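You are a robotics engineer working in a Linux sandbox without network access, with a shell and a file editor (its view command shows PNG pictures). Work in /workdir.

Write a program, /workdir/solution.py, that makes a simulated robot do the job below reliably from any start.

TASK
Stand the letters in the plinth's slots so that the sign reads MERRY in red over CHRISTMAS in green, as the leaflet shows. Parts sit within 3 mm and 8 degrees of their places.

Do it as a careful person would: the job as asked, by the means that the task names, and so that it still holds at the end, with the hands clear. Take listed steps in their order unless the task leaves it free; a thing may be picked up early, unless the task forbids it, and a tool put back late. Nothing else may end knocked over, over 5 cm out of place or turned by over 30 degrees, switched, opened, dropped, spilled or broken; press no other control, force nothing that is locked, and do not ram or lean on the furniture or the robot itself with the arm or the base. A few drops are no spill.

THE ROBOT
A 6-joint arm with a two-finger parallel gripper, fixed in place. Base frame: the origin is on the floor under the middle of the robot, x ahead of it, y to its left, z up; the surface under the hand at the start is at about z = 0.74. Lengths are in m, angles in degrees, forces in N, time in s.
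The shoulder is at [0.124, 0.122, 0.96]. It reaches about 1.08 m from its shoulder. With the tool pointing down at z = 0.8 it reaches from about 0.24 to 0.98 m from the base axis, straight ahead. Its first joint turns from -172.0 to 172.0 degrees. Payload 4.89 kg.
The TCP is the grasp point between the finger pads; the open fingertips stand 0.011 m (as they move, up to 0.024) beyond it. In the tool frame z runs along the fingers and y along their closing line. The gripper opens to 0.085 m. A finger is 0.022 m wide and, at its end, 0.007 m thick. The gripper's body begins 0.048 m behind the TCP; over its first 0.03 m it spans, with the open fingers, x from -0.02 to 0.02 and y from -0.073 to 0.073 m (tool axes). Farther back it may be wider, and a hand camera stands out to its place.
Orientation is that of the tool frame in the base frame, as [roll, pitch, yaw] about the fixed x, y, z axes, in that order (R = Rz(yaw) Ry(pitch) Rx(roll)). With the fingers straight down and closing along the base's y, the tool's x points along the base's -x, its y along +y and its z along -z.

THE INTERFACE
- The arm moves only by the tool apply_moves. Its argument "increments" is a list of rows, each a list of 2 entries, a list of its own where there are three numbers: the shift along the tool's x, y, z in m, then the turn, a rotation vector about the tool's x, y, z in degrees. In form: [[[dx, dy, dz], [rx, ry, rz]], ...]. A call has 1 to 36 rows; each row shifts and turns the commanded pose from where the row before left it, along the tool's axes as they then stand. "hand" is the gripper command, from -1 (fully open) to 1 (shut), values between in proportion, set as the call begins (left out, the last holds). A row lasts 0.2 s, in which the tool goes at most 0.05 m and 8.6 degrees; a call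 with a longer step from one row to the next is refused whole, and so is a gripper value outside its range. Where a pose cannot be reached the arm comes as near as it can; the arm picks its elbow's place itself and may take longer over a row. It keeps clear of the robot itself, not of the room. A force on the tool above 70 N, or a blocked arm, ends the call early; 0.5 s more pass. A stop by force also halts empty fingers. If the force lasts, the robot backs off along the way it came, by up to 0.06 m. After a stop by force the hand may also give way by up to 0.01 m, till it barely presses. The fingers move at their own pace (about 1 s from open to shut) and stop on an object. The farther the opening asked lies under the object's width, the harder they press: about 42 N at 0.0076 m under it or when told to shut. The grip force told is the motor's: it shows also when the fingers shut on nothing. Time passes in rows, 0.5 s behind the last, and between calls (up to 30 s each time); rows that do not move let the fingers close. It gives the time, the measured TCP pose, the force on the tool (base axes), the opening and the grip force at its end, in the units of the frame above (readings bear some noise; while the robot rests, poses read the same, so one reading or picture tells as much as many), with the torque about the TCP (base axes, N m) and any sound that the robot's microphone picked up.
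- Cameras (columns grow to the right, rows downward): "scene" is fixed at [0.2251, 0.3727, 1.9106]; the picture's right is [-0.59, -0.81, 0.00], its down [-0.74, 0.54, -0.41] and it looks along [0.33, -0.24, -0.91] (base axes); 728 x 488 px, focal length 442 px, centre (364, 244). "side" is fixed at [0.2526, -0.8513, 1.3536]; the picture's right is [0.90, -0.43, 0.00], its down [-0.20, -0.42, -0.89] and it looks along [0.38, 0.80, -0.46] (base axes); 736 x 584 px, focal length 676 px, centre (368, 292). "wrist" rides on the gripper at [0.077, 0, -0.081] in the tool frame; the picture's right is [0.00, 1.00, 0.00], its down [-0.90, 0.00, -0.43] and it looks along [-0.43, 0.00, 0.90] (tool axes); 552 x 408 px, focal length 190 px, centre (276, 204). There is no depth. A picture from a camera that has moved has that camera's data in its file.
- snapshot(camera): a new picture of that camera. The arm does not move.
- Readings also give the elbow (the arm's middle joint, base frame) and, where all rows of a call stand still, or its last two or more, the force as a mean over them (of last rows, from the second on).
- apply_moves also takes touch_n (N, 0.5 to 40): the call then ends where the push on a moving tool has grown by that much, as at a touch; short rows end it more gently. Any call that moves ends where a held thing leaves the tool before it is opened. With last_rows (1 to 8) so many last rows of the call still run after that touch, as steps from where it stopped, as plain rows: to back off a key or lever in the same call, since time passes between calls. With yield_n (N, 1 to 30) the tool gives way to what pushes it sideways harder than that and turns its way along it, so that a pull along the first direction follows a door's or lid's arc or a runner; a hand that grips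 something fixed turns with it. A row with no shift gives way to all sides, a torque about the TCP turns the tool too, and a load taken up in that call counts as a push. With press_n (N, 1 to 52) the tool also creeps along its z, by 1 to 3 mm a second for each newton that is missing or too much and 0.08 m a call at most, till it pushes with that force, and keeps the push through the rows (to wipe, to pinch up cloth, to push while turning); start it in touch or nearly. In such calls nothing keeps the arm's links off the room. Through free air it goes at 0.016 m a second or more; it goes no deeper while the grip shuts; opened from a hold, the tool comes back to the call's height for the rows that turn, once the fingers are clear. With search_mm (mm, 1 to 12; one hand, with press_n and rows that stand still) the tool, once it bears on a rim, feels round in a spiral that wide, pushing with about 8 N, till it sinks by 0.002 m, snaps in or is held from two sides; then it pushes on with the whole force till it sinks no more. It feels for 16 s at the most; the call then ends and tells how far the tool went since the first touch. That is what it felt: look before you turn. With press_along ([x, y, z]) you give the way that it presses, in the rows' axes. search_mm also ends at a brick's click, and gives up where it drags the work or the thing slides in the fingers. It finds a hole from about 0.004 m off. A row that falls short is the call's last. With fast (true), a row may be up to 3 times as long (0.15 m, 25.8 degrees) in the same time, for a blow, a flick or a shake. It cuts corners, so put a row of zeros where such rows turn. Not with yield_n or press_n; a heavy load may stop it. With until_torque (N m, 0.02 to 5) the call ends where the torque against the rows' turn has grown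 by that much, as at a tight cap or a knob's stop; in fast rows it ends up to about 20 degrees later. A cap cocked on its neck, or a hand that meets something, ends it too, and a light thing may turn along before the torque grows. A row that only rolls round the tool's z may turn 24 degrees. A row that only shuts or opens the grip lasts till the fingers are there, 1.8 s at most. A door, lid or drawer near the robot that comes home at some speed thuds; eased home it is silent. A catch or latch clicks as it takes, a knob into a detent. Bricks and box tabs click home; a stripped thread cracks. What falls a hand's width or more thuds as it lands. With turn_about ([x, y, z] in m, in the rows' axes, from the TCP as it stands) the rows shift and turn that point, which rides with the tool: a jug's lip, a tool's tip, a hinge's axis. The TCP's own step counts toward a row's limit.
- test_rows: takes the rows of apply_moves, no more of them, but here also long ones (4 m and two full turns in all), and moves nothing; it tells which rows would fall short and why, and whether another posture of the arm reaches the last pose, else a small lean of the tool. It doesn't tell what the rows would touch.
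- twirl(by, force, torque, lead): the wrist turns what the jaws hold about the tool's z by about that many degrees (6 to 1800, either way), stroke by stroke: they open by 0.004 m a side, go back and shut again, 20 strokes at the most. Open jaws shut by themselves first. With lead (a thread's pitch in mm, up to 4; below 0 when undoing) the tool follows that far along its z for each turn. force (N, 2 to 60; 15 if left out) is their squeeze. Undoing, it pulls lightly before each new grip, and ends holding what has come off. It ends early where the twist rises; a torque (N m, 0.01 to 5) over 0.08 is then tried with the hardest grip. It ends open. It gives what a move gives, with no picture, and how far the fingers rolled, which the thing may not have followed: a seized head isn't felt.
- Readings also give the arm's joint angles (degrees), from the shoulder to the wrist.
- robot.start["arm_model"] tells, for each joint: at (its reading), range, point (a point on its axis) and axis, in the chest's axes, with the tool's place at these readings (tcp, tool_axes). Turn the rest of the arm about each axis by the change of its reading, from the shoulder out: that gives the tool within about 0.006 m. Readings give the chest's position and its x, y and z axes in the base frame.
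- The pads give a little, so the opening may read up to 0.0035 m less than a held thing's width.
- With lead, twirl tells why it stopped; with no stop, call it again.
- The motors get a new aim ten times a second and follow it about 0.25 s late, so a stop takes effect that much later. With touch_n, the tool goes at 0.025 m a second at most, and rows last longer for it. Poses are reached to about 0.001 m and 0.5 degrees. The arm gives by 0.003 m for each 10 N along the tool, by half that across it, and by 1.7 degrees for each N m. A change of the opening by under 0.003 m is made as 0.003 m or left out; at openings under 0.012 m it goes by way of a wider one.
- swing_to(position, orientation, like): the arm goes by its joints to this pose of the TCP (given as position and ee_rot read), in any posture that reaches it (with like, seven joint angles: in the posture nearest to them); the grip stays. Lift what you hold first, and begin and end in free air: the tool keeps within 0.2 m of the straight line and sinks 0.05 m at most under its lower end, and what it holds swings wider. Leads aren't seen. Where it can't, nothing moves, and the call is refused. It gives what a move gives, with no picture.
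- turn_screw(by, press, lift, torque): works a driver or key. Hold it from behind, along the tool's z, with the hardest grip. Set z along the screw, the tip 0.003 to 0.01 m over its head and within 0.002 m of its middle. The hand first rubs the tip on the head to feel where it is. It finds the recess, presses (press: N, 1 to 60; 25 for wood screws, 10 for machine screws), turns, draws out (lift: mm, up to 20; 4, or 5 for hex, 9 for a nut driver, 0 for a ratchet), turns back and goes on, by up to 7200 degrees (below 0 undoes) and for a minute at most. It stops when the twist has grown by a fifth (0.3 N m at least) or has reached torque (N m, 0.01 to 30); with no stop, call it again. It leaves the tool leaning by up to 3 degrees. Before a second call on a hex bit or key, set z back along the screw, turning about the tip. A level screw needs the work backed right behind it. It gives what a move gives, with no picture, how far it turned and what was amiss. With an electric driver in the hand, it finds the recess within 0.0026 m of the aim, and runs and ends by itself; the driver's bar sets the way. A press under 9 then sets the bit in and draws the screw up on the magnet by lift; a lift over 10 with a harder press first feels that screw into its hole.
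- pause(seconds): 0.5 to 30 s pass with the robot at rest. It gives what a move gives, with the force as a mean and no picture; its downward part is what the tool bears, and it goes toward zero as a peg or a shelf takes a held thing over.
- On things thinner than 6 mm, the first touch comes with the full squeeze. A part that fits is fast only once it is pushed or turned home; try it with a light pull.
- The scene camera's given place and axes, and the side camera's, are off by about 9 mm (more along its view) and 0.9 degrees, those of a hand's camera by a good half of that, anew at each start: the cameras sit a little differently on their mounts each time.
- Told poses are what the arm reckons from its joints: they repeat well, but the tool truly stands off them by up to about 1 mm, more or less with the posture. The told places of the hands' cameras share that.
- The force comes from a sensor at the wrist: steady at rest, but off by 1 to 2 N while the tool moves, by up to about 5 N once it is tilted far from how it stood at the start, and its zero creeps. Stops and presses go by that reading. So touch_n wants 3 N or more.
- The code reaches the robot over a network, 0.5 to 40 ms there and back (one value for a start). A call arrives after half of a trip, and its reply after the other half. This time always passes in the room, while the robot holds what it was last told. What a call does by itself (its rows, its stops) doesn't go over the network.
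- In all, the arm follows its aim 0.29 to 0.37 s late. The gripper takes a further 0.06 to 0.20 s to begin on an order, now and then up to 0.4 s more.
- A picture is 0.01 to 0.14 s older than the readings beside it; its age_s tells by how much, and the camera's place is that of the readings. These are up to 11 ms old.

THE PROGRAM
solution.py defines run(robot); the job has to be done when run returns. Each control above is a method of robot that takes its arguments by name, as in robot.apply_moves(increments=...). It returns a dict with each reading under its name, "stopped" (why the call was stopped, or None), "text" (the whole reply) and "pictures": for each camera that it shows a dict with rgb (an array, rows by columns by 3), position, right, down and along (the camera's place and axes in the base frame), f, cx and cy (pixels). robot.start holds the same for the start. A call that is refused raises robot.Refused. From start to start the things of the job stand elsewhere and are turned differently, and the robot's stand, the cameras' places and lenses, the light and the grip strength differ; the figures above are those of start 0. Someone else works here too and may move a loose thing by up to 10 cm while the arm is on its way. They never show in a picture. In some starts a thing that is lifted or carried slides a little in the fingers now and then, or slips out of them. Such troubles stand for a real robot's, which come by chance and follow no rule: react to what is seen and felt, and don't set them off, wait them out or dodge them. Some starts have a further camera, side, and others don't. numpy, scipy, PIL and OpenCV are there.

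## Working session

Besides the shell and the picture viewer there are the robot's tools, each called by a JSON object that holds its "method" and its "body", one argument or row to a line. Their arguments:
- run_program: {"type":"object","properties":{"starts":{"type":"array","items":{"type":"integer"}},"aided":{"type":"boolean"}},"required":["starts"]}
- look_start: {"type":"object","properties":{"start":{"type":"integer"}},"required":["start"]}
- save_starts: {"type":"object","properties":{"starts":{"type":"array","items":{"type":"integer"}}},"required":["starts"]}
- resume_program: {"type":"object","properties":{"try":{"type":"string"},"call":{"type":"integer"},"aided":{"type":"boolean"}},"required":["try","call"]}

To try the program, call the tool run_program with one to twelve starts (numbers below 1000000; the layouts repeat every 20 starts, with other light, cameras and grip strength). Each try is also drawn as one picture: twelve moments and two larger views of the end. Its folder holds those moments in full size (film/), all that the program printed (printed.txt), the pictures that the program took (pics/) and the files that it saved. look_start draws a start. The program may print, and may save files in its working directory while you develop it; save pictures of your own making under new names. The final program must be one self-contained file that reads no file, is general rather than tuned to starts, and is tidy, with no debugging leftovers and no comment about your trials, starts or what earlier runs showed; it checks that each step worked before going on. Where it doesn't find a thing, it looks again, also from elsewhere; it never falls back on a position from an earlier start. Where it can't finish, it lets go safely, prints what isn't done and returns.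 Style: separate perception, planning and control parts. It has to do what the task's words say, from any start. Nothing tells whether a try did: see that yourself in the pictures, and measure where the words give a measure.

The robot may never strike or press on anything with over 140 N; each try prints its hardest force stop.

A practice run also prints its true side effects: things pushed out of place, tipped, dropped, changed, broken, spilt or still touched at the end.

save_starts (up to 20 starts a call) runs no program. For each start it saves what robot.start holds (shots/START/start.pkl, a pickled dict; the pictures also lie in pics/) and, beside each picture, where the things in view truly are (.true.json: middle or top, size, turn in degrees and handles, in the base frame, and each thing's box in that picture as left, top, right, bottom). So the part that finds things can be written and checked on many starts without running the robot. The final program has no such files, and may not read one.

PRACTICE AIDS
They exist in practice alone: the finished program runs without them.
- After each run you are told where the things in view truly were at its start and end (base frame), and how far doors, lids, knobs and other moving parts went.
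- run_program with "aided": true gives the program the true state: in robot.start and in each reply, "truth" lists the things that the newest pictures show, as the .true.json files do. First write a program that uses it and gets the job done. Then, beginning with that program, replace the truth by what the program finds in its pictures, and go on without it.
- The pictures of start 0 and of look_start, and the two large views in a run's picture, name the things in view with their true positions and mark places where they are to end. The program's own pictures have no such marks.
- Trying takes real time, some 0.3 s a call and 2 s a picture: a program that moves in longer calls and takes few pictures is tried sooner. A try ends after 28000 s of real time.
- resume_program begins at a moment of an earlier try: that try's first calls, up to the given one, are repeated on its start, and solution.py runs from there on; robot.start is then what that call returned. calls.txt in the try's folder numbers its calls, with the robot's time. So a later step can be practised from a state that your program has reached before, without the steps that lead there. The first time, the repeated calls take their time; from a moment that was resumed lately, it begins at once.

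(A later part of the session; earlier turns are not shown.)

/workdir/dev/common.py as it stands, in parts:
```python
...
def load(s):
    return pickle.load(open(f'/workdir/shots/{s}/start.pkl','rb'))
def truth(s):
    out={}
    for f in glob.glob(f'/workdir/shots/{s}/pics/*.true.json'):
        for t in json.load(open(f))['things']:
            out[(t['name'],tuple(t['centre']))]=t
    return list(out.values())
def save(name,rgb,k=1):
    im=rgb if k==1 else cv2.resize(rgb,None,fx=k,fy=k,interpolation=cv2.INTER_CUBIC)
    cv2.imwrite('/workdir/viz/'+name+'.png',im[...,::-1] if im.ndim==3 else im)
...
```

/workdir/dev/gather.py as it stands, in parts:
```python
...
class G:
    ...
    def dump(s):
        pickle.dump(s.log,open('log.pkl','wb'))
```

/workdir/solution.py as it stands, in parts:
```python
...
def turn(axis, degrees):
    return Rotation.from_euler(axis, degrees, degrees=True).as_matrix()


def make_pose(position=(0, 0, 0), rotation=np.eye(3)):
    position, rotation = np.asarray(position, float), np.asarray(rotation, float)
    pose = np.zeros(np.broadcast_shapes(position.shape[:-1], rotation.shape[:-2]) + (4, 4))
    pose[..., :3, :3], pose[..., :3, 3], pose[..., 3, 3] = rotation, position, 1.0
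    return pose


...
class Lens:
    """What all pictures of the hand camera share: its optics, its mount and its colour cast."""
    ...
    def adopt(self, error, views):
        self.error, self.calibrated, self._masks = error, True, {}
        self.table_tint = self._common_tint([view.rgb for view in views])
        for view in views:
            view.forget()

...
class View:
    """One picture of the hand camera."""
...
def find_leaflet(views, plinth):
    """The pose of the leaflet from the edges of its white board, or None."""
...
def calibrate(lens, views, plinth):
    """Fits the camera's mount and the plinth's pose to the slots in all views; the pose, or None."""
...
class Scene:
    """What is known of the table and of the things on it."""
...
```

```bash
cd /workdir && cat src/e_plan.py src/g_arm.py dev/gather_main.py dev/common.py dev/t1.py
```

```text
# ======================================================================================
# Planning: reach, clearance, routes and viewpoints
# ======================================================================================


class Kinematics:
    """Closed-form inverse kinematics of the elbow-up posture, sized from the arm model."""

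    JOINTS = [0, 1, 3, 4, 5, 6]

    def __init__(self, start):
        model = start["arm_model"]
        point = np.array(model["point"])[self.JOINTS] + start["chest position"]
        axis = np.array(model["axis"])[self.JOINTS]
        tcp = np.array(model["tcp"]) + start["chest position"]

        def apart(a, b, along):
            return np.linalg.norm(np.cross(a - b, along))

        self.base = np.array([point[0, 0], point[0, 1], point[1, 2]])
        self.upper = apart(point[2], point[1], axis[1])
        self.fore = apart(point[3], point[2], axis[1])
        self.hand = abs((tcp - point[4]) @ axis[5])
        centre = tcp - self.hand * axis[5]
        self.offset = (centre - self.base) @ axis[1]
        self.wrist = apart(centre, point[3], axis[1])
        self.limits = np.array(model["range"])[self.JOINTS]
        self.limits[2, 0] = 10.0
        self.limits[4] = [25.0, 155.0]

    def solve(self, poses):
        """Joint angles in degrees for poses of shape (..., 4, 4); NaN where out of reach."""
        x, z = poses[..., :3, 0], poses[..., :3, 2]
        centre = poses[..., :3, 3] - self.hand * z - self.base
        with np.errstate(invalid="ignore"):
            q1 = np.arctan2(centre[..., 1], centre[..., 0]) - np.arcsin(
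                self.offset / np.hypot(centre[..., 0], centre[..., 1]))
            out = np.stack([np.cos(q1), np.sin(q1), 0 * q1], -1)
            q5 = np.arccos(dot(z, np.cross(UP, out)))
            pitch = np.arctan2(-dot(z, out), -z[..., 2])
            link = np.cos(pitch)[..., None] * out - np.sin(pitch)[..., None] * UP
            q6 = np.arctan2(-dot(x, np.cross(z, link)), -dot(x, link))
            joint = centre - self.wrist * link
            r, h = dot(joint, out), joint[..., 2]
            q3 = np.arccos((r * r + h * h - self.upper ** 2 - self.fore ** 2) / (2 * self.upper * self.fore))
        q2 = np.arctan2(r, h) - np.arctan2(self.fore * np.sin(q3), self.upper + self.fore * np.cos(q3))
        return np.degrees(np.stack([q1, q2, q3, q2 + q3 - pitch, q5, q6], -1))

    def reaches(self, poses, slack=3.0):
        """Whether each pose can be held with that many degrees of room to the joint limits."""
        q = self.solve(poses)
        return np.minimum(q - self.limits[:, 0], self.limits[:, 1] - q).min(-1) > slack

    def wrist_balls(self, poses):
        """The middles of balls of radius WRIST_RADIUS that cover the wrist and the forearm's end."""
        q = np.radians(np.nan_to_num(self.solve(poses)))[..., None, :]
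        out = np.cos(q[..., 0]) * [1, 0, 0] + np.sin(q[..., 0]) * [0, 1, 0]
        side = np.cross(UP, out)
        bend, pitch = q[..., 1] + q[..., 2], q[..., 1] + q[..., 2] - q[..., 3]
        link = np.cos(pitch) * out - np.sin(pitch) * UP
        forearm = np.sin(bend) * out + np.cos(bend) * UP
        z = poses[..., :3, 2]
        centre = poses[..., :3, 3] - self.hand * z
        joint = centre - self.wrist * link
        end = joint - (self.offset - 0.007) * side
        return np.stack([centre, centre - 0.02 * z, (centre + joint) / 2, joint, joint - 0.02 * link,
                         (joint + end) / 2, end, end - 0.07 * forearm, end - 0.14 * forearm], -2)


WRIST_RADIUS = 0.052


class Planner:
    """Finds poses and routes that are in reach and clear of what the scene holds."""

    def __init__(self, kinematics, scene):
        self.kinematics, self.scene = kinematics, scene

    def clearance(self, poses, opening, held=None, skip=(), table=True, limit=0.03):
        """How far the hand, and a letter held at (char, pose in the tool frame), stay from things, up to the limit."""
        hand = hand_at(opening)
        centres, radii = hand.centres, hand.radii
        if held is not None:
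            skin = to_world(held[1], shape_of(held[0]).skin)
            centres, radii = np.vstack([centres, skin]), np.r_[radii, np.zeros(len(skin))]
        wrist = self.kinematics.wrist_balls(poses)
        points = np.concatenate([to_world(poses, centres), wrist], -2)
        radii = np.broadcast_to(np.r_[radii, np.full(wrist.shape[-2], WRIST_RADIUS)], points.shape[:-1])
        return self.scene.gaps(points, radii, skip, table, limit).min(-1)

    def line(self, start, goal, step=0.012, step_angle=4.0):
        """Poses along a straight line, turning the way that the wrist allows; None if out of reach."""
        def split(pose):
            z = pose[:3, 2]
            lean = unit(np.cross(-UP, z)) * np.arccos(np.clip(-z[2], -1, 1))
            return lean, heading(Rotation.from_rotvec(-lean).as_matrix() @ pose[:3, :3] @ TOOL_DOWN)

        (lean0, yaw0), (lean1, yaw1) = split(start), split(goal)
        short = (yaw1 - yaw0 + 180) % 360 - 180
        for yaw in (short, short - np.copysign(360, short)):
            turning = abs(yaw) + np.degrees(np.linalg.norm(lean1 - lean0))
            count = int(np.ceil(max(distance_between(start, goal) / step, turning / step_angle, 1)))
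            t = np.linspace(0, 1, count + 1)[:, None]
            rotations = Rotation.from_rotvec(lean0 + t * (lean1 - lean0)).as_matrix() @ turn("z", yaw0 + t * yaw)
            poses = make_pose(start[:3, 3] + t * (goal[:3, 3] - start[:3, 3]), rotations @ TOOL_DOWN)
            slack = np.where(t[:, 0] < 0.5, 0.0, 1.5)
            if (self.kinematics.reaches(poses, slack).all()
                    and np.abs(np.diff(self.kinematics.solve(poses), axis=0)).max() < 40):
                return poses
        return None

    def _raised(self, pose, height, upright):
        """A pose above this one, drawn in toward the robot as far as reach demands."""
        rotation = turn("z", heading(pose[:3, :3] @ TOOL_DOWN)) @ TOOL_DOWN if upright else pose[:3, :3]
        inward = unit((self.kinematics.base - pose[:3, 3]) * [1, 1, 0])
        place = pose[:3, 3] + max(height - pose[2, 3], 0) * UP
        options = make_pose(place + steps(0, 0.3, 0.02)[:, None] * inward, rotation)
        return options[self.kinematics.reaches(options, 6.0).argmax()]

    def _detours(self, start, goal):
        yield []
        heights = self.scene.table + np.array([0.13, 0.17, 0.21, 0.25])
        for upright, height in itertools.product((False, True), heights):
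            up, over = self._raised(start, height, upright), self._raised(goal, height, upright)
            yield from ([up], [over], [up, over])
        front = self.scene.front_lane
        for upright, height in itertools.product((False, True), heights[1:]):
            up, over = self._raised(start, height, upright), self._raised(goal, height, upright)
            up_front, over_front = (shifted(p, (min(front - p[0, 3], 0), 0, 0)) for p in (up, over))
            yield from ([up, up_front, over_front, over], [up_front, over_front])
        random = np.random.default_rng(0)
        for _ in range(150):
            ends = [self._raised(p, random.choice(heights), random.random() < 0.3) for p in (start, goal)]
            yield [shifted(p, random.normal(0, 0.05, 3) * [1, 1, 0.5]) @ make_pose(rotation=turn("z", random.normal(0, 40)))
                   for p in ends]

    def route(self, start, goal, opening, held=None, skip=(), margin=0.018):
        """Waypoints from start to goal, or None. Only near its ends may a route pass closer than the margin."""
        ends = self.clearance(np.stack([start, goal]), opening, held, skip)
        for via in self._detours(start, goal):
            stops = [start, *via, goal]
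            legs = [self.line(a, b) for a, b in zip(stops, stops[1:])]
            if any(leg is None for leg in legs):
                continue
            poses = np.concatenate(legs)
            needed = np.minimum.reduce([
                gap - 1.5 * MM + 0.15 * distance_between(poses, end) for gap, end in zip(ends, (start, goal))])
            needed = np.minimum(needed, margin)
            if all((self.clearance(poses[k::4], opening, held, skip) >= needed[k::4]).all()
                   for k in range(min(4, len(poses)))):
                return stops[1:]
        return None

    def usable(self, poses, opening, margin):
        """Those of the poses that are well in reach and clear of things."""
        poses = poses[self.kinematics.reaches(poses, 8.0)]
        free = [self.clearance(poses[i:i + 300], opening) >= margin for i in range(0, len(poses), 300)]
        return poses[np.concatenate(free)] if free else poses

    def sight(self, lens, poses, targets, opening, border):
        """For each tool pose and target: whether the camera shows it, and the vector from it to the camera."""
        cameras = poses @ lens.mount
        local = to_world(inverse(cameras), targets)
        room = cv2.distanceTransform(np.pad(lens.past_hand(opening), 1), cv2.DIST_L2, 3)[1:-1, 1:-1]
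        seen = (local[..., 2] > 0.03) & (sample(room, lens.pixels(local)) * local[..., 2] / lens.f > border)
        for camera, row in zip(cameras, seen):
            for box in self.scene.blockers:
                row &= ~box.hides(camera[:3, 3], targets)
        return seen, cameras[:, None, :3, 3] - targets

    def survey(self, lens, targets, count, start, known=()):
        """Up to count tool poses that show the targets from above and from all sides, in a short tour."""
        low, high = targets.min(0) - 0.16, targets.max(0) + 0.16
        pitch = np.clip(np.sqrt(np.prod((high - low)[:2]) / 130), 0.04, 0.1)
        places = grid(steps(max(low[0], 0.36), high[0], pitch), steps(low[1], high[1], pitch), [self.scene.table + 0.21])
        rotations = np.array([turn("z", yaw) @ TOOL_DOWN @ turn("y", tilt)
                              for yaw in range(-135, 181, 45) for tilt in (-25, 0, 20)])
        poses = self.usable(make_pose(places[:, None], rotations).reshape(-1, 4, 4), 0.0, 0.025)
        poses = np.concatenate([np.reshape(known, (-1, 4, 4)), poses])
        seen, rays = self.sight(lens, poses, targets, 0.0, 0.02)
        distance = np.linalg.norm(rays, axis=-1)
        steep = rays[..., 2] / distance
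        sector = np.where(steep > 0.93, 6, (np.arctan2(rays[..., 1], rays[..., 0]) / np.pi * 3 % 6).astype(int) % 6)
        worth = seen * (steep > 0.45) * np.minimum(1, 0.27 / distance) ** 2
        covered, index, chosen = np.zeros((len(targets), 7)), np.arange(len(targets)), []
        for k in range(min(len(known) + count, len(poses))):
            need = 1 / (0.5 + covered.sum(1))
            best = k if k < len(known) else (np.maximum(worth - covered[index, sector], 0) @ need).argmax()
            covered[index, sector[best]] = np.maximum(covered[index, sector[best]], worth[best])
            if best >= len(known) and best not in chosen:
                chosen.append(best)
        return self.tour(poses[chosen], start)

    def effort(self, start, poses):
        """Roughly the rows that it takes to get to each pose."""
        roll = np.abs(self.kinematics.solve(poses)[..., 5] - self.kinematics.solve(start)[..., 5])
        return np.maximum(distance_between(poses, start) / 0.045, np.nan_to_num(roll, nan=180.0) / 8)

    def tour(self, poses, start):
        left, order = list(poses), [start]
        while left:
            order.append(left.pop(self.effort(order[-1], np.array(left)).argmin()))
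        return order[1:]


# ======================================================================================
# Control
# ======================================================================================


class Arm:
    """Moves the tool through poses of the base frame and takes pictures."""

    STILL = [[0.0, 0.0, 0.0], [0.0, 0.0, 0.0]]
    MAX_ROWS = 36

    def __init__(self, robot, planner):
        self.robot, self.planner = robot, planner
        self.reply = robot.start
        self.aim = self.pose
        self.lens = Lens(robot.start["pictures"]["wrist"], self.pose)

    @property
    def pose(self):
        return make_pose(self.reply["position"], turn("xyz", self.reply["ee_rot"]))

    @property
    def opening(self):
        return self.reply["gripper_width"]

    def _call(self, rows, **options):
        """Runs the rows; False if they were stopped. The aim is then drawn toward the measured pose."""
        self.reply = self.robot.apply_moves(increments=rows, **options)
        off = Rotation.from_matrix(self.aim[:3, :3].T @ self.pose[:3, :3]).as_rotvec()
        share = 1.0 if np.linalg.norm(off) > np.radians(1.5) else 0.25
        self.aim = make_pose(self.pose[:3, 3], self.aim[:3, :3] @ Rotation.from_rotvec(share * off).as_matrix())
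        return not self.reply["stopped"]

    def follow(self, stops, step=0.045, rest=1, **options):
        """Goes along straight lines through the stops; False if it was stopped or a line is out of reach."""
        poses = [self.aim]
        for stop in stops:
            leg = self.planner.line(poses[-1], stop, step, 8.0)
            if leg is None:
                return False
            poses += list(leg[1:])
        poses += poses[-1:] * rest
        for first in range(1, len(poses), self.MAX_ROWS):
            part = poses[first - 1:first + self.MAX_ROWS]
            changes = [inverse(a) @ b for a, b in zip(part, part[1:])]
            self.aim = part[-1]
            if not self._call([[c[:3, 3].tolist(), Rotation.from_matrix(c[:3, :3]).as_rotvec(degrees=True).tolist()]
                               for c in changes], **options):
                return False
        return True

    def settle(self, goal, tolerance=0.4 * MM):
        """Corrects the small error that is left after a move."""
        for _ in range(4):
            if distance_between(self.pose, goal) < tolerance or not self.follow([goal]):
                break

    def set_opening(self, opening):
        """Drives the fingers to the opening and waits for them."""
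        command = float(np.clip(1 - 2 * opening / Hand.MAX_OPENING, -1, 1))
        self._call([self.STILL] * 2, hand=command)
        for _ in range(3):
            before = self.opening
            if abs(before - opening) < 1.5 * MM:
                break
            self._call([self.STILL])
            if abs(self.opening - before) < 0.3 * MM:
                break

    def look(self):
        return View(self.lens, self.robot.snapshot(camera="wrist")["pictures"]["wrist"], self.opening)


def run(robot):
    import pickle, time
    scene=Scene(); planner=Planner(Kinematics(robot.start),scene); arm=Arm(robot,planner)
    arm.set_opening(0); t0=time.time()
    arm.follow([make_pose((0.6,0.1,1.04),TOOL_DOWN@turn('y',-12))])
    views=[arm.look()]
    scene.plinth=find_plinth(views,SLOTS,scene.table); scene.leaflet=find_leaflet(views,scene.plinth)
    x,y,z=scene.plinth[:3,3]
    print('plinth',scene.plinth[:3,3].round(3),heading(scene.plinth),'leaflet',scene.leaflet[:3,3].round(3),heading(scene.leaflet),time.time()-t0)
    targets=grid(steps(x-0.37,x+0.32,0.05),steps(y-0.52,y+0.6,0.05),[z+0.035])
    poses=planner.survey(arm.lens,targets,30,arm.pose,[views[0].tool]); t1=time.time()
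    for p in poses:
        r=planner.route(arm.aim,p,0)
        if r is None: print('no route'); continue
        if not arm.follow(r) or distance_between(arm.pose,p)>0.005: print('stopped',arm.reply['text'][:200],p[:3,3],arm.pose[:3,3])
        views.append(arm.look())
    t2=time.time()
    pickle.dump(dict(views=[(v.rgb,v.told,v.opening) for v in views],plinth=scene.plinth),open('log.pkl','wb'))
    pl=calibrate(arm.lens,views,scene.plinth); lf=find_leaflet(views,pl)
    print(pl[:3,3].round(4),round(heading(pl),2),arm.lens.error.round(4),lf[:3,3].round(3),heading(lf),np.round([t1-t0,t2-t1,time.time()-t2]))
import pickle, json, numpy as np, cv2, glob
def load(s):
    return pickle.load(open(f'/workdir/shots/{s}/start.pkl','rb'))
def truth(s):
    out={}
    for f in glob.glob(f'/workdir/shots/{s}/pics/*.true.json'):
        for t in json.load(open(f))['things']:
            out[(t['name'],tuple(t['centre']))]=t
    return list(out.values())
def save(name,rgb,k=1):
    im=rgb if k==1 else cv2.resize(rgb,None,fx=k,fy=k,interpolation=cv2.INTER_CUBIC)
    cv2.imwrite('/workdir/viz/'+name+'.png',im[...,::-1] if im.ndim==3 else im)
def ray(p,u,v):
    return np.array(p['along'])+(u-p['cx'])/p['f']*np.array(p['right'])+(v-p['cy'])/p['f']*np.array(p['down'])
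def onplane(p,u,v,val=0.74,ax=2):
    d=ray(p,u,v); o=np.array(p['position']); return o+d*(val-o[ax])/d[ax]
def proj(p,X):
    d=np.asarray(X)-p['position']; z=d@p['along']
    return np.stack([p['cx']+p['f']*(d@p['right'])/z,p['cy']+p['f']*(d@p['down'])/z],-1)
def ortho(p,z=0.74,x=(0.15,1.25),y=(-0.7,1.2),res=0.002):
    X,Y=np.meshgrid(np.arange(x[1],x[0],-res),np.arange(y[1],y[0],-res),indexing='ij')
    uv=proj(p,np.stack([X,Y,np.full_like(X,z)],-1)).astype(np.float32)
    return cv2.remap(p['rgb'],uv[...,0],uv[...,1],cv2.INTER_LINEAR)
np.set_printoptions(precision=4,suppress=True,linewidth=200)
from common import *
import sys,time; sys.path.insert(0,'..')
from solution import *
for s in range(0,20,3):
    st=load(s); tool=make_pose(st['position'],turn('xyz',st['ee_rot'])); lens=Lens(st['pictures']['wrist'],tool)
    v=View(lens,st['pictures']['wrist'],0.085); t=time.time()
    p=find_plinth([v],SLOTS,0.74); print(s,lens.table_tint,None if p is None else (p[:3,3],heading(p)),time.time()-t)
L=pickle.load(open('../runs/003_start0/log.pkl','rb')); st=load(0); lens=Lens(st['pictures']['wrist'],make_pose(st['position'],turn('xyz',st['ee_rot'])))
V=[View(lens,l['pic'],l['r']['gripper_width']) for l in L[:20]]
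p=find_plinth(V[:1],SLOTS,0.74); print(p[:3,3]); t=time.time(); p=calibrate(lens,V,p); print(p[:3,3],lens.error,time.time()-t); lf=find_leaflet(V,p); print(lf[:3,3],heading(lf))
sc=Scene(); sc.plinth=p; sc.leaflet=lf; P=Planner(Kinematics(st),sc); x,y,z=p[:3,3]; t=time.time()
poses=P.survey(lens,grid(steps(x-0.37,x+0.32,0.05),steps(y-0.52,y+0.6,0.05),[z+0.035]),30,V[0].tool,[V[0].tool]); print(time.time()-t)
print([len(P.route(a,b,0) or []) for a,b in zip(poses,poses[1:])],time.time()-t)
ims=[]
for v in (V[0],V[19]):
    im=np.clip(255*(v.rgb/255.)**0.6,0,255).astype(np.uint8); im[cv2.morphologyEx(v.clear,cv2.MORPH_GRADIENT,np.ones((2,2)))>0]=(0,255,255); ims.append(im)
ims.append(np.dstack([V[0].paint['red'],V[0].paint['green'],V[0].wood]))
g=np.hstack([(shape_of(c).paint*255+shape_of(c).wood*120*(1-shape_of(c).paint))[::-2,::2] for c in STROKES]).astype(np.uint8)
g=np.pad(g,((0,0),(0,1656-g.shape[1])))
save('a',np.vstack([np.hstack(ims),np.dstack([g]*3)]))
print({c:(len(shape_of(c).edges[0]),len(shape_of(c).skin),np.round(shape_of(c).side_rests)) for c in STROKES},len(hand_at(0).radii))
```

View /workdir/start0/pics/000_scene.png

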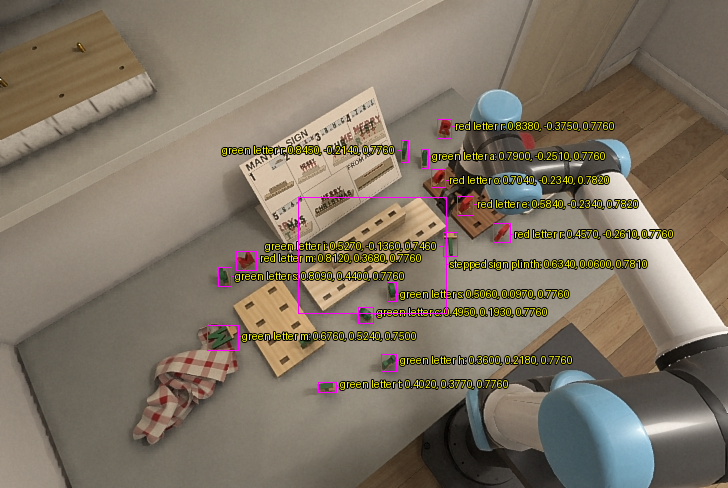

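View /workdir/start0/pics/000_side.png

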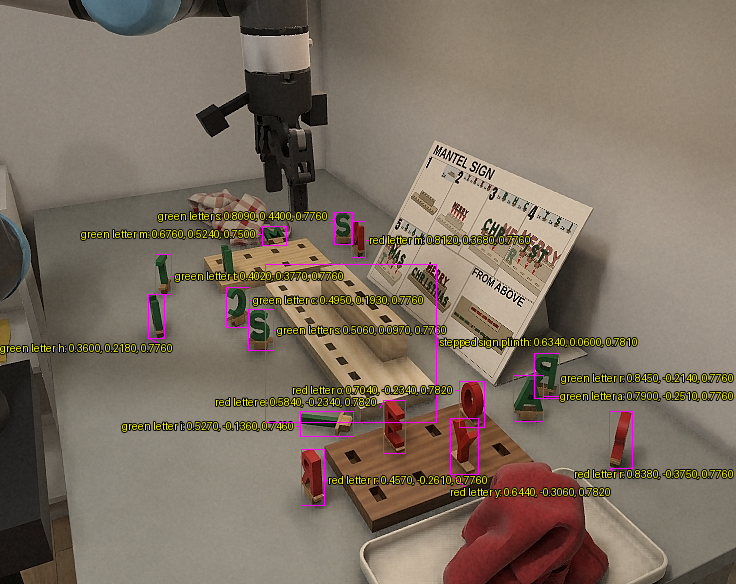

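```bash
cd /workdir/dev && python -c "
from common import *
for s in (0,4):
  for t in truth(s): print(s,{k:(np.round(v,3).tolist() if isinstance(v,(list,float)) else v) for k,v in t.items() if k!='box'})
"; ls ../runs/006_start0 ../runs/006_start0/pics | head -30
```

```text
0 {'name': 'red letter m', 'centre': [0.812, 0.368, 0.776], 'size': [0.04, 0.013, 0.073], 'yaw': 91.0, 'tilt': 0, 'foot_top_z': [0.74, 0.813]}
0 {'name': 'red letter e', 'centre': [0.584, -0.234, 0.782], 'size': [0.04, 0.013, 0.073], 'yaw': -90.0, 'tilt': 0, 'foot_top_z': [0.746, 0.819]}
0 {'name': 'red letter r', 'centre': [0.457, -0.261, 0.776], 'size': [0.04, 0.013, 0.073], 'yaw': 95.0, 'tilt': 0, 'foot_top_z': [0.74, 0.813]}
0 {'name': 'red letter r', 'centre': [0.838, -0.375, 0.776], 'size': [0.04, 0.013, 0.073], 'yaw': -144.0, 'tilt': 0, 'foot_top_z': [0.74, 0.813]}
0 {'name': 'red letter y', 'centre': [0.644, -0.306, 0.782], 'size': [0.04, 0.013, 0.073], 'yaw': -90.0, 'tilt': 0, 'foot_top_z': [0.746, 0.819]}
0 {'name': 'green letter c', 'centre': [0.495, 0.193, 0.776], 'size': [0.04, 0.013, 0.073], 'yaw': -157.0, 'tilt': 0, 'foot_top_z': [0.74, 0.813]}
0 {'name': 'green letter h', 'centre': [0.36, 0.218, 0.776], 'size': [0.04, 0.013, 0.073], 'yaw': -91.0, 'tilt': 0, 'foot_top_z': [0.74, 0.813]}
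0 {'name': 'green letter r', 'centre': [0.845, -0.214, 0.776], 'size': [0.04, 0.013, 0.073], 'yaw': 132.0, 'tilt': 0, 'foot_top_z': [0.74, 0.813]}
0 {'name': 'green letter i', 'centre': [0.527, -0.136, 0.746], 'size': [0.04, 0.013, 0.073], 'yaw': 53.0, 'tilt': 90, 'foot_top_z': [0.74, 0.753]}
0 {'name': 'green letter s', 'centre': [0.506, 0.097, 0.776], 'size': [0.04, 0.013, 0.073], 'yaw': -20.0, 'tilt': 0, 'foot_top_z': [0.74, 0.813]}
0 {'name': 'green letter t', 'centre': [0.402, 0.377, 0.776], 'size': [0.04, 0.013, 0.073], 'yaw': 62.0, 'tilt': 0, 'foot_top_z': [0.74, 0.813]}
0 {'name': 'green letter m', 'centre': [0.676, 0.524, 0.75], 'size': [0.04, 0.013, 0.073], 'yaw': 176.0, 'tilt': 83, 'foot_top_z': [0.739, 0.761]}
0 {'name': 'green letter a', 'centre': [0.79, -0.251, 0.776], 'size': [0.04, 0.013, 0.073], 'yaw': -31.0, 'tilt': 0, 'foot_top_z': [0.74, 0.813]}
0 {'name': 'green letter s', 'centre': [0.809, 0.44, 0.776], 'size': [0.04, 0.013, 0.073], 'yaw': -18.0, 'tilt': 0, 'foot_top_z': [0.74, 0.813]}
0 {'name': 'stepped sign plinth', 'centre': [0.634, 0.06, 0.781], 'size': [0.43, 0.124, 0.082], 'yaw': -90.0, 'tilt': 0, 'foot_top_z': [0.74, 0.822]}
0 {'name': 'red letter o', 'centre': [0.704, -0.234, 0.782], 'size': [0.04, 0.013, 0.073], 'yaw': -90.0, 'tilt': 0, 'foot_top_z': [0.746, 0.819]}
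4 {'name': 'red letter m', 'centre': [0.809, 0.511, 0.776], 'size': [0.04, 0.013, 0.073], 'yaw': 79.0, 'tilt': 0, 'foot_top_z': [0.74, 0.813]}
4 {'name': 'red letter e', 'centre': [0.807, -0.064, 0.776], 'size': [0.04, 0.013, 0.073], 'yaw': -85.0, 'tilt': 0, 'foot_top_z': [0.74, 0.813]}
4 {'name': 'red letter r', 'centre': [0.474, 0.077, 0.776], 'size': [0.04, 0.013, 0.073], 'yaw': 78.0, 'tilt': 0, 'foot_top_z': [0.74, 0.813]}
4 {'name': 'red letter r', 'centre': [0.5, -0.179, 0.759], 'size': [0.04, 0.013, 0.073], 'yaw': -77.0, 'tilt': 94, 'foot_top_z': [0.736, 0.781]}
4 {'name': 'red letter y', 'centre': [0.848, -0.029, 0.776], 'size': [0.04, 0.013, 0.073], 'yaw': -97.0, 'tilt': 0, 'foot_top_z': [0.74, 0.813]}
4 {'name': 'green letter c', 'centre': [0.399, 0.52, 0.776], 'size': [0.04, 0.013, 0.073], 'yaw': 34.0, 'tilt': 0, 'foot_top_z': [0.74, 0.813]}
4 {'name': 'green letter h', 'centre': [0.537, 0.731, 0.776], 'size': [0.04, 0.013, 0.073], 'yaw': -92.0, 'tilt': 0, 'foot_top_z': [0.74, 0.813]}
4 {'name': 'green letter r', 'centre': [0.71, -0.136, 0.782], 'size': [0.04, 0.013, 0.073], 'yaw': -78.0, 'tilt': 0, 'foot_top_z': [0.746, 0.819]}
4 {'name': 'green letter i', 'centre': [0.729, 0.094, 0.776], 'size': [0.04, 0.013, 0.073], 'yaw': 76.0, 'tilt': 0, 'foot_top_z': [0.74, 0.813]}
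4 {'name': 'green letter s', 'centre': [0.854, 0.537, 0.776], 'size': [0.04, 0.013, 0.073], 'yaw': -140.0, 'tilt': 0, 'foot_top_z': [0.74, 0.813]}
4 {'name': 'green letter t', 'centre': [0.512, 0.257, 0.776], 'size': [0.04, 0.013, 0.073], 'yaw': 169.0, 'tilt': 0, 'foot_top_z': [0.74, 0.813]}
4 {'name': 'green letter m', 'centre': [0.522, 0.387, 0.776], 'size': [0.04, 0.013, 0.073], 'yaw': 101.0, 'tilt': 0, 'foot_top_z': [0.74, 0.813]}
4 {'name': 'green letter a', 'centre': [0.861, -0.08, 0.776], 'size': [0.04, 0.013, 0.073], 'yaw': 26.0, 'tilt': 0, 'foot_top_z': [0.74, 0.813]}
4 {'name': 'green letter s', 'centre': [0.382, 0.425, 0.776], 'size': [0.04, 0.013, 0.073], 'yaw': 139.0, 'tilt': 0, 'foot_top_z': [0.74, 0.813]}
4 {'name': 'stepped sign plinth', 'centre': [0.634, 0.21, 0.781], 'size': [0.43, 0.124, 0.082], 'yaw': -90.0, 'tilt': 0, 'foot_top_z': [0.74, 0.822]}
4 {'name': 'red letter o', 'centre': [0.695, -0.066, 0.782], 'size': [0.04, 0.013, 0.073], 'yaw': -78.0, 'tilt': 0, 'foot_top_z': [0.746, 0.819]}
../runs/006_start0:
calls.txt
film
film.png
log.pkl
pics
printed.txt
solution.py

../runs/006_start0/pics:
000_scene.json
000_scene.png
000_side.json
000_side.png
000_wrist.json
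000_wrist.png
003_wrist.json
003_wrist.png
006_wrist.json
006_wrist.png
008_wrist.json
008_wrist.png
010_wrist.json
010_wrist.png
013_wrist.json
013_wrist.png
015_wrist.json
015_wrist.png
018_wrist.json
018_wrist.png
```

```bash
cd /workdir/dev && cat > survey.py <<'EOF'
from common import *
import sys,time,os; sys.path.insert(0,'/workdir')
import solution as S
from solution import *
GOT=[0,1,3,4,5,6,11,12,13,16,18,19]
def survey_of(s,run='006'):
    """scene, lens, views of a logged survey"""
    st=load(s%20); lens=Lens(st['pictures']['wrist'],make_pose(st['position'],turn('xyz',st['ee_rot'])))
    L=pickle.load(open(glob.glob(f'/workdir/runs/*_start{s}/log.pkl')[-1] if run is None else f'/workdir/runs/{run}_start{s}/log.pkl','rb'))
    V=[]
    for rgb,told,op in L['views']:
        V.append(View(lens,dict(rgb=rgb,position=told[:3,3],right=told[:3,0],down=told[:3,1],along=told[:3,2]),op))
    f=f'/workdir/dev/cache/cal{s}.pkl'
    if os.path.exists(f):
        err,pl,lf=pickle.load(open(f,'rb')); lens.adopt(err,V)
    else:
        pl=calibrate(lens,V,L['plinth']); lf=find_leaflet(V,pl); pickle.dump((lens.error,pl,lf),open(f,'wb'))
    sc=Scene(); sc.plinth=pl; sc.leaflet=lf; sc.table=pl[2,3]
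    return sc,lens,V,st
EOF
mkdir -p cache; python -c "
from survey import *
sc,lens,V,st=survey_of(4)
save('a',np.vstack([np.hstack([V[i+j].rgb for j in range(3)]) for i in (0,6,12)]))
"
```

```text
(no output)
```

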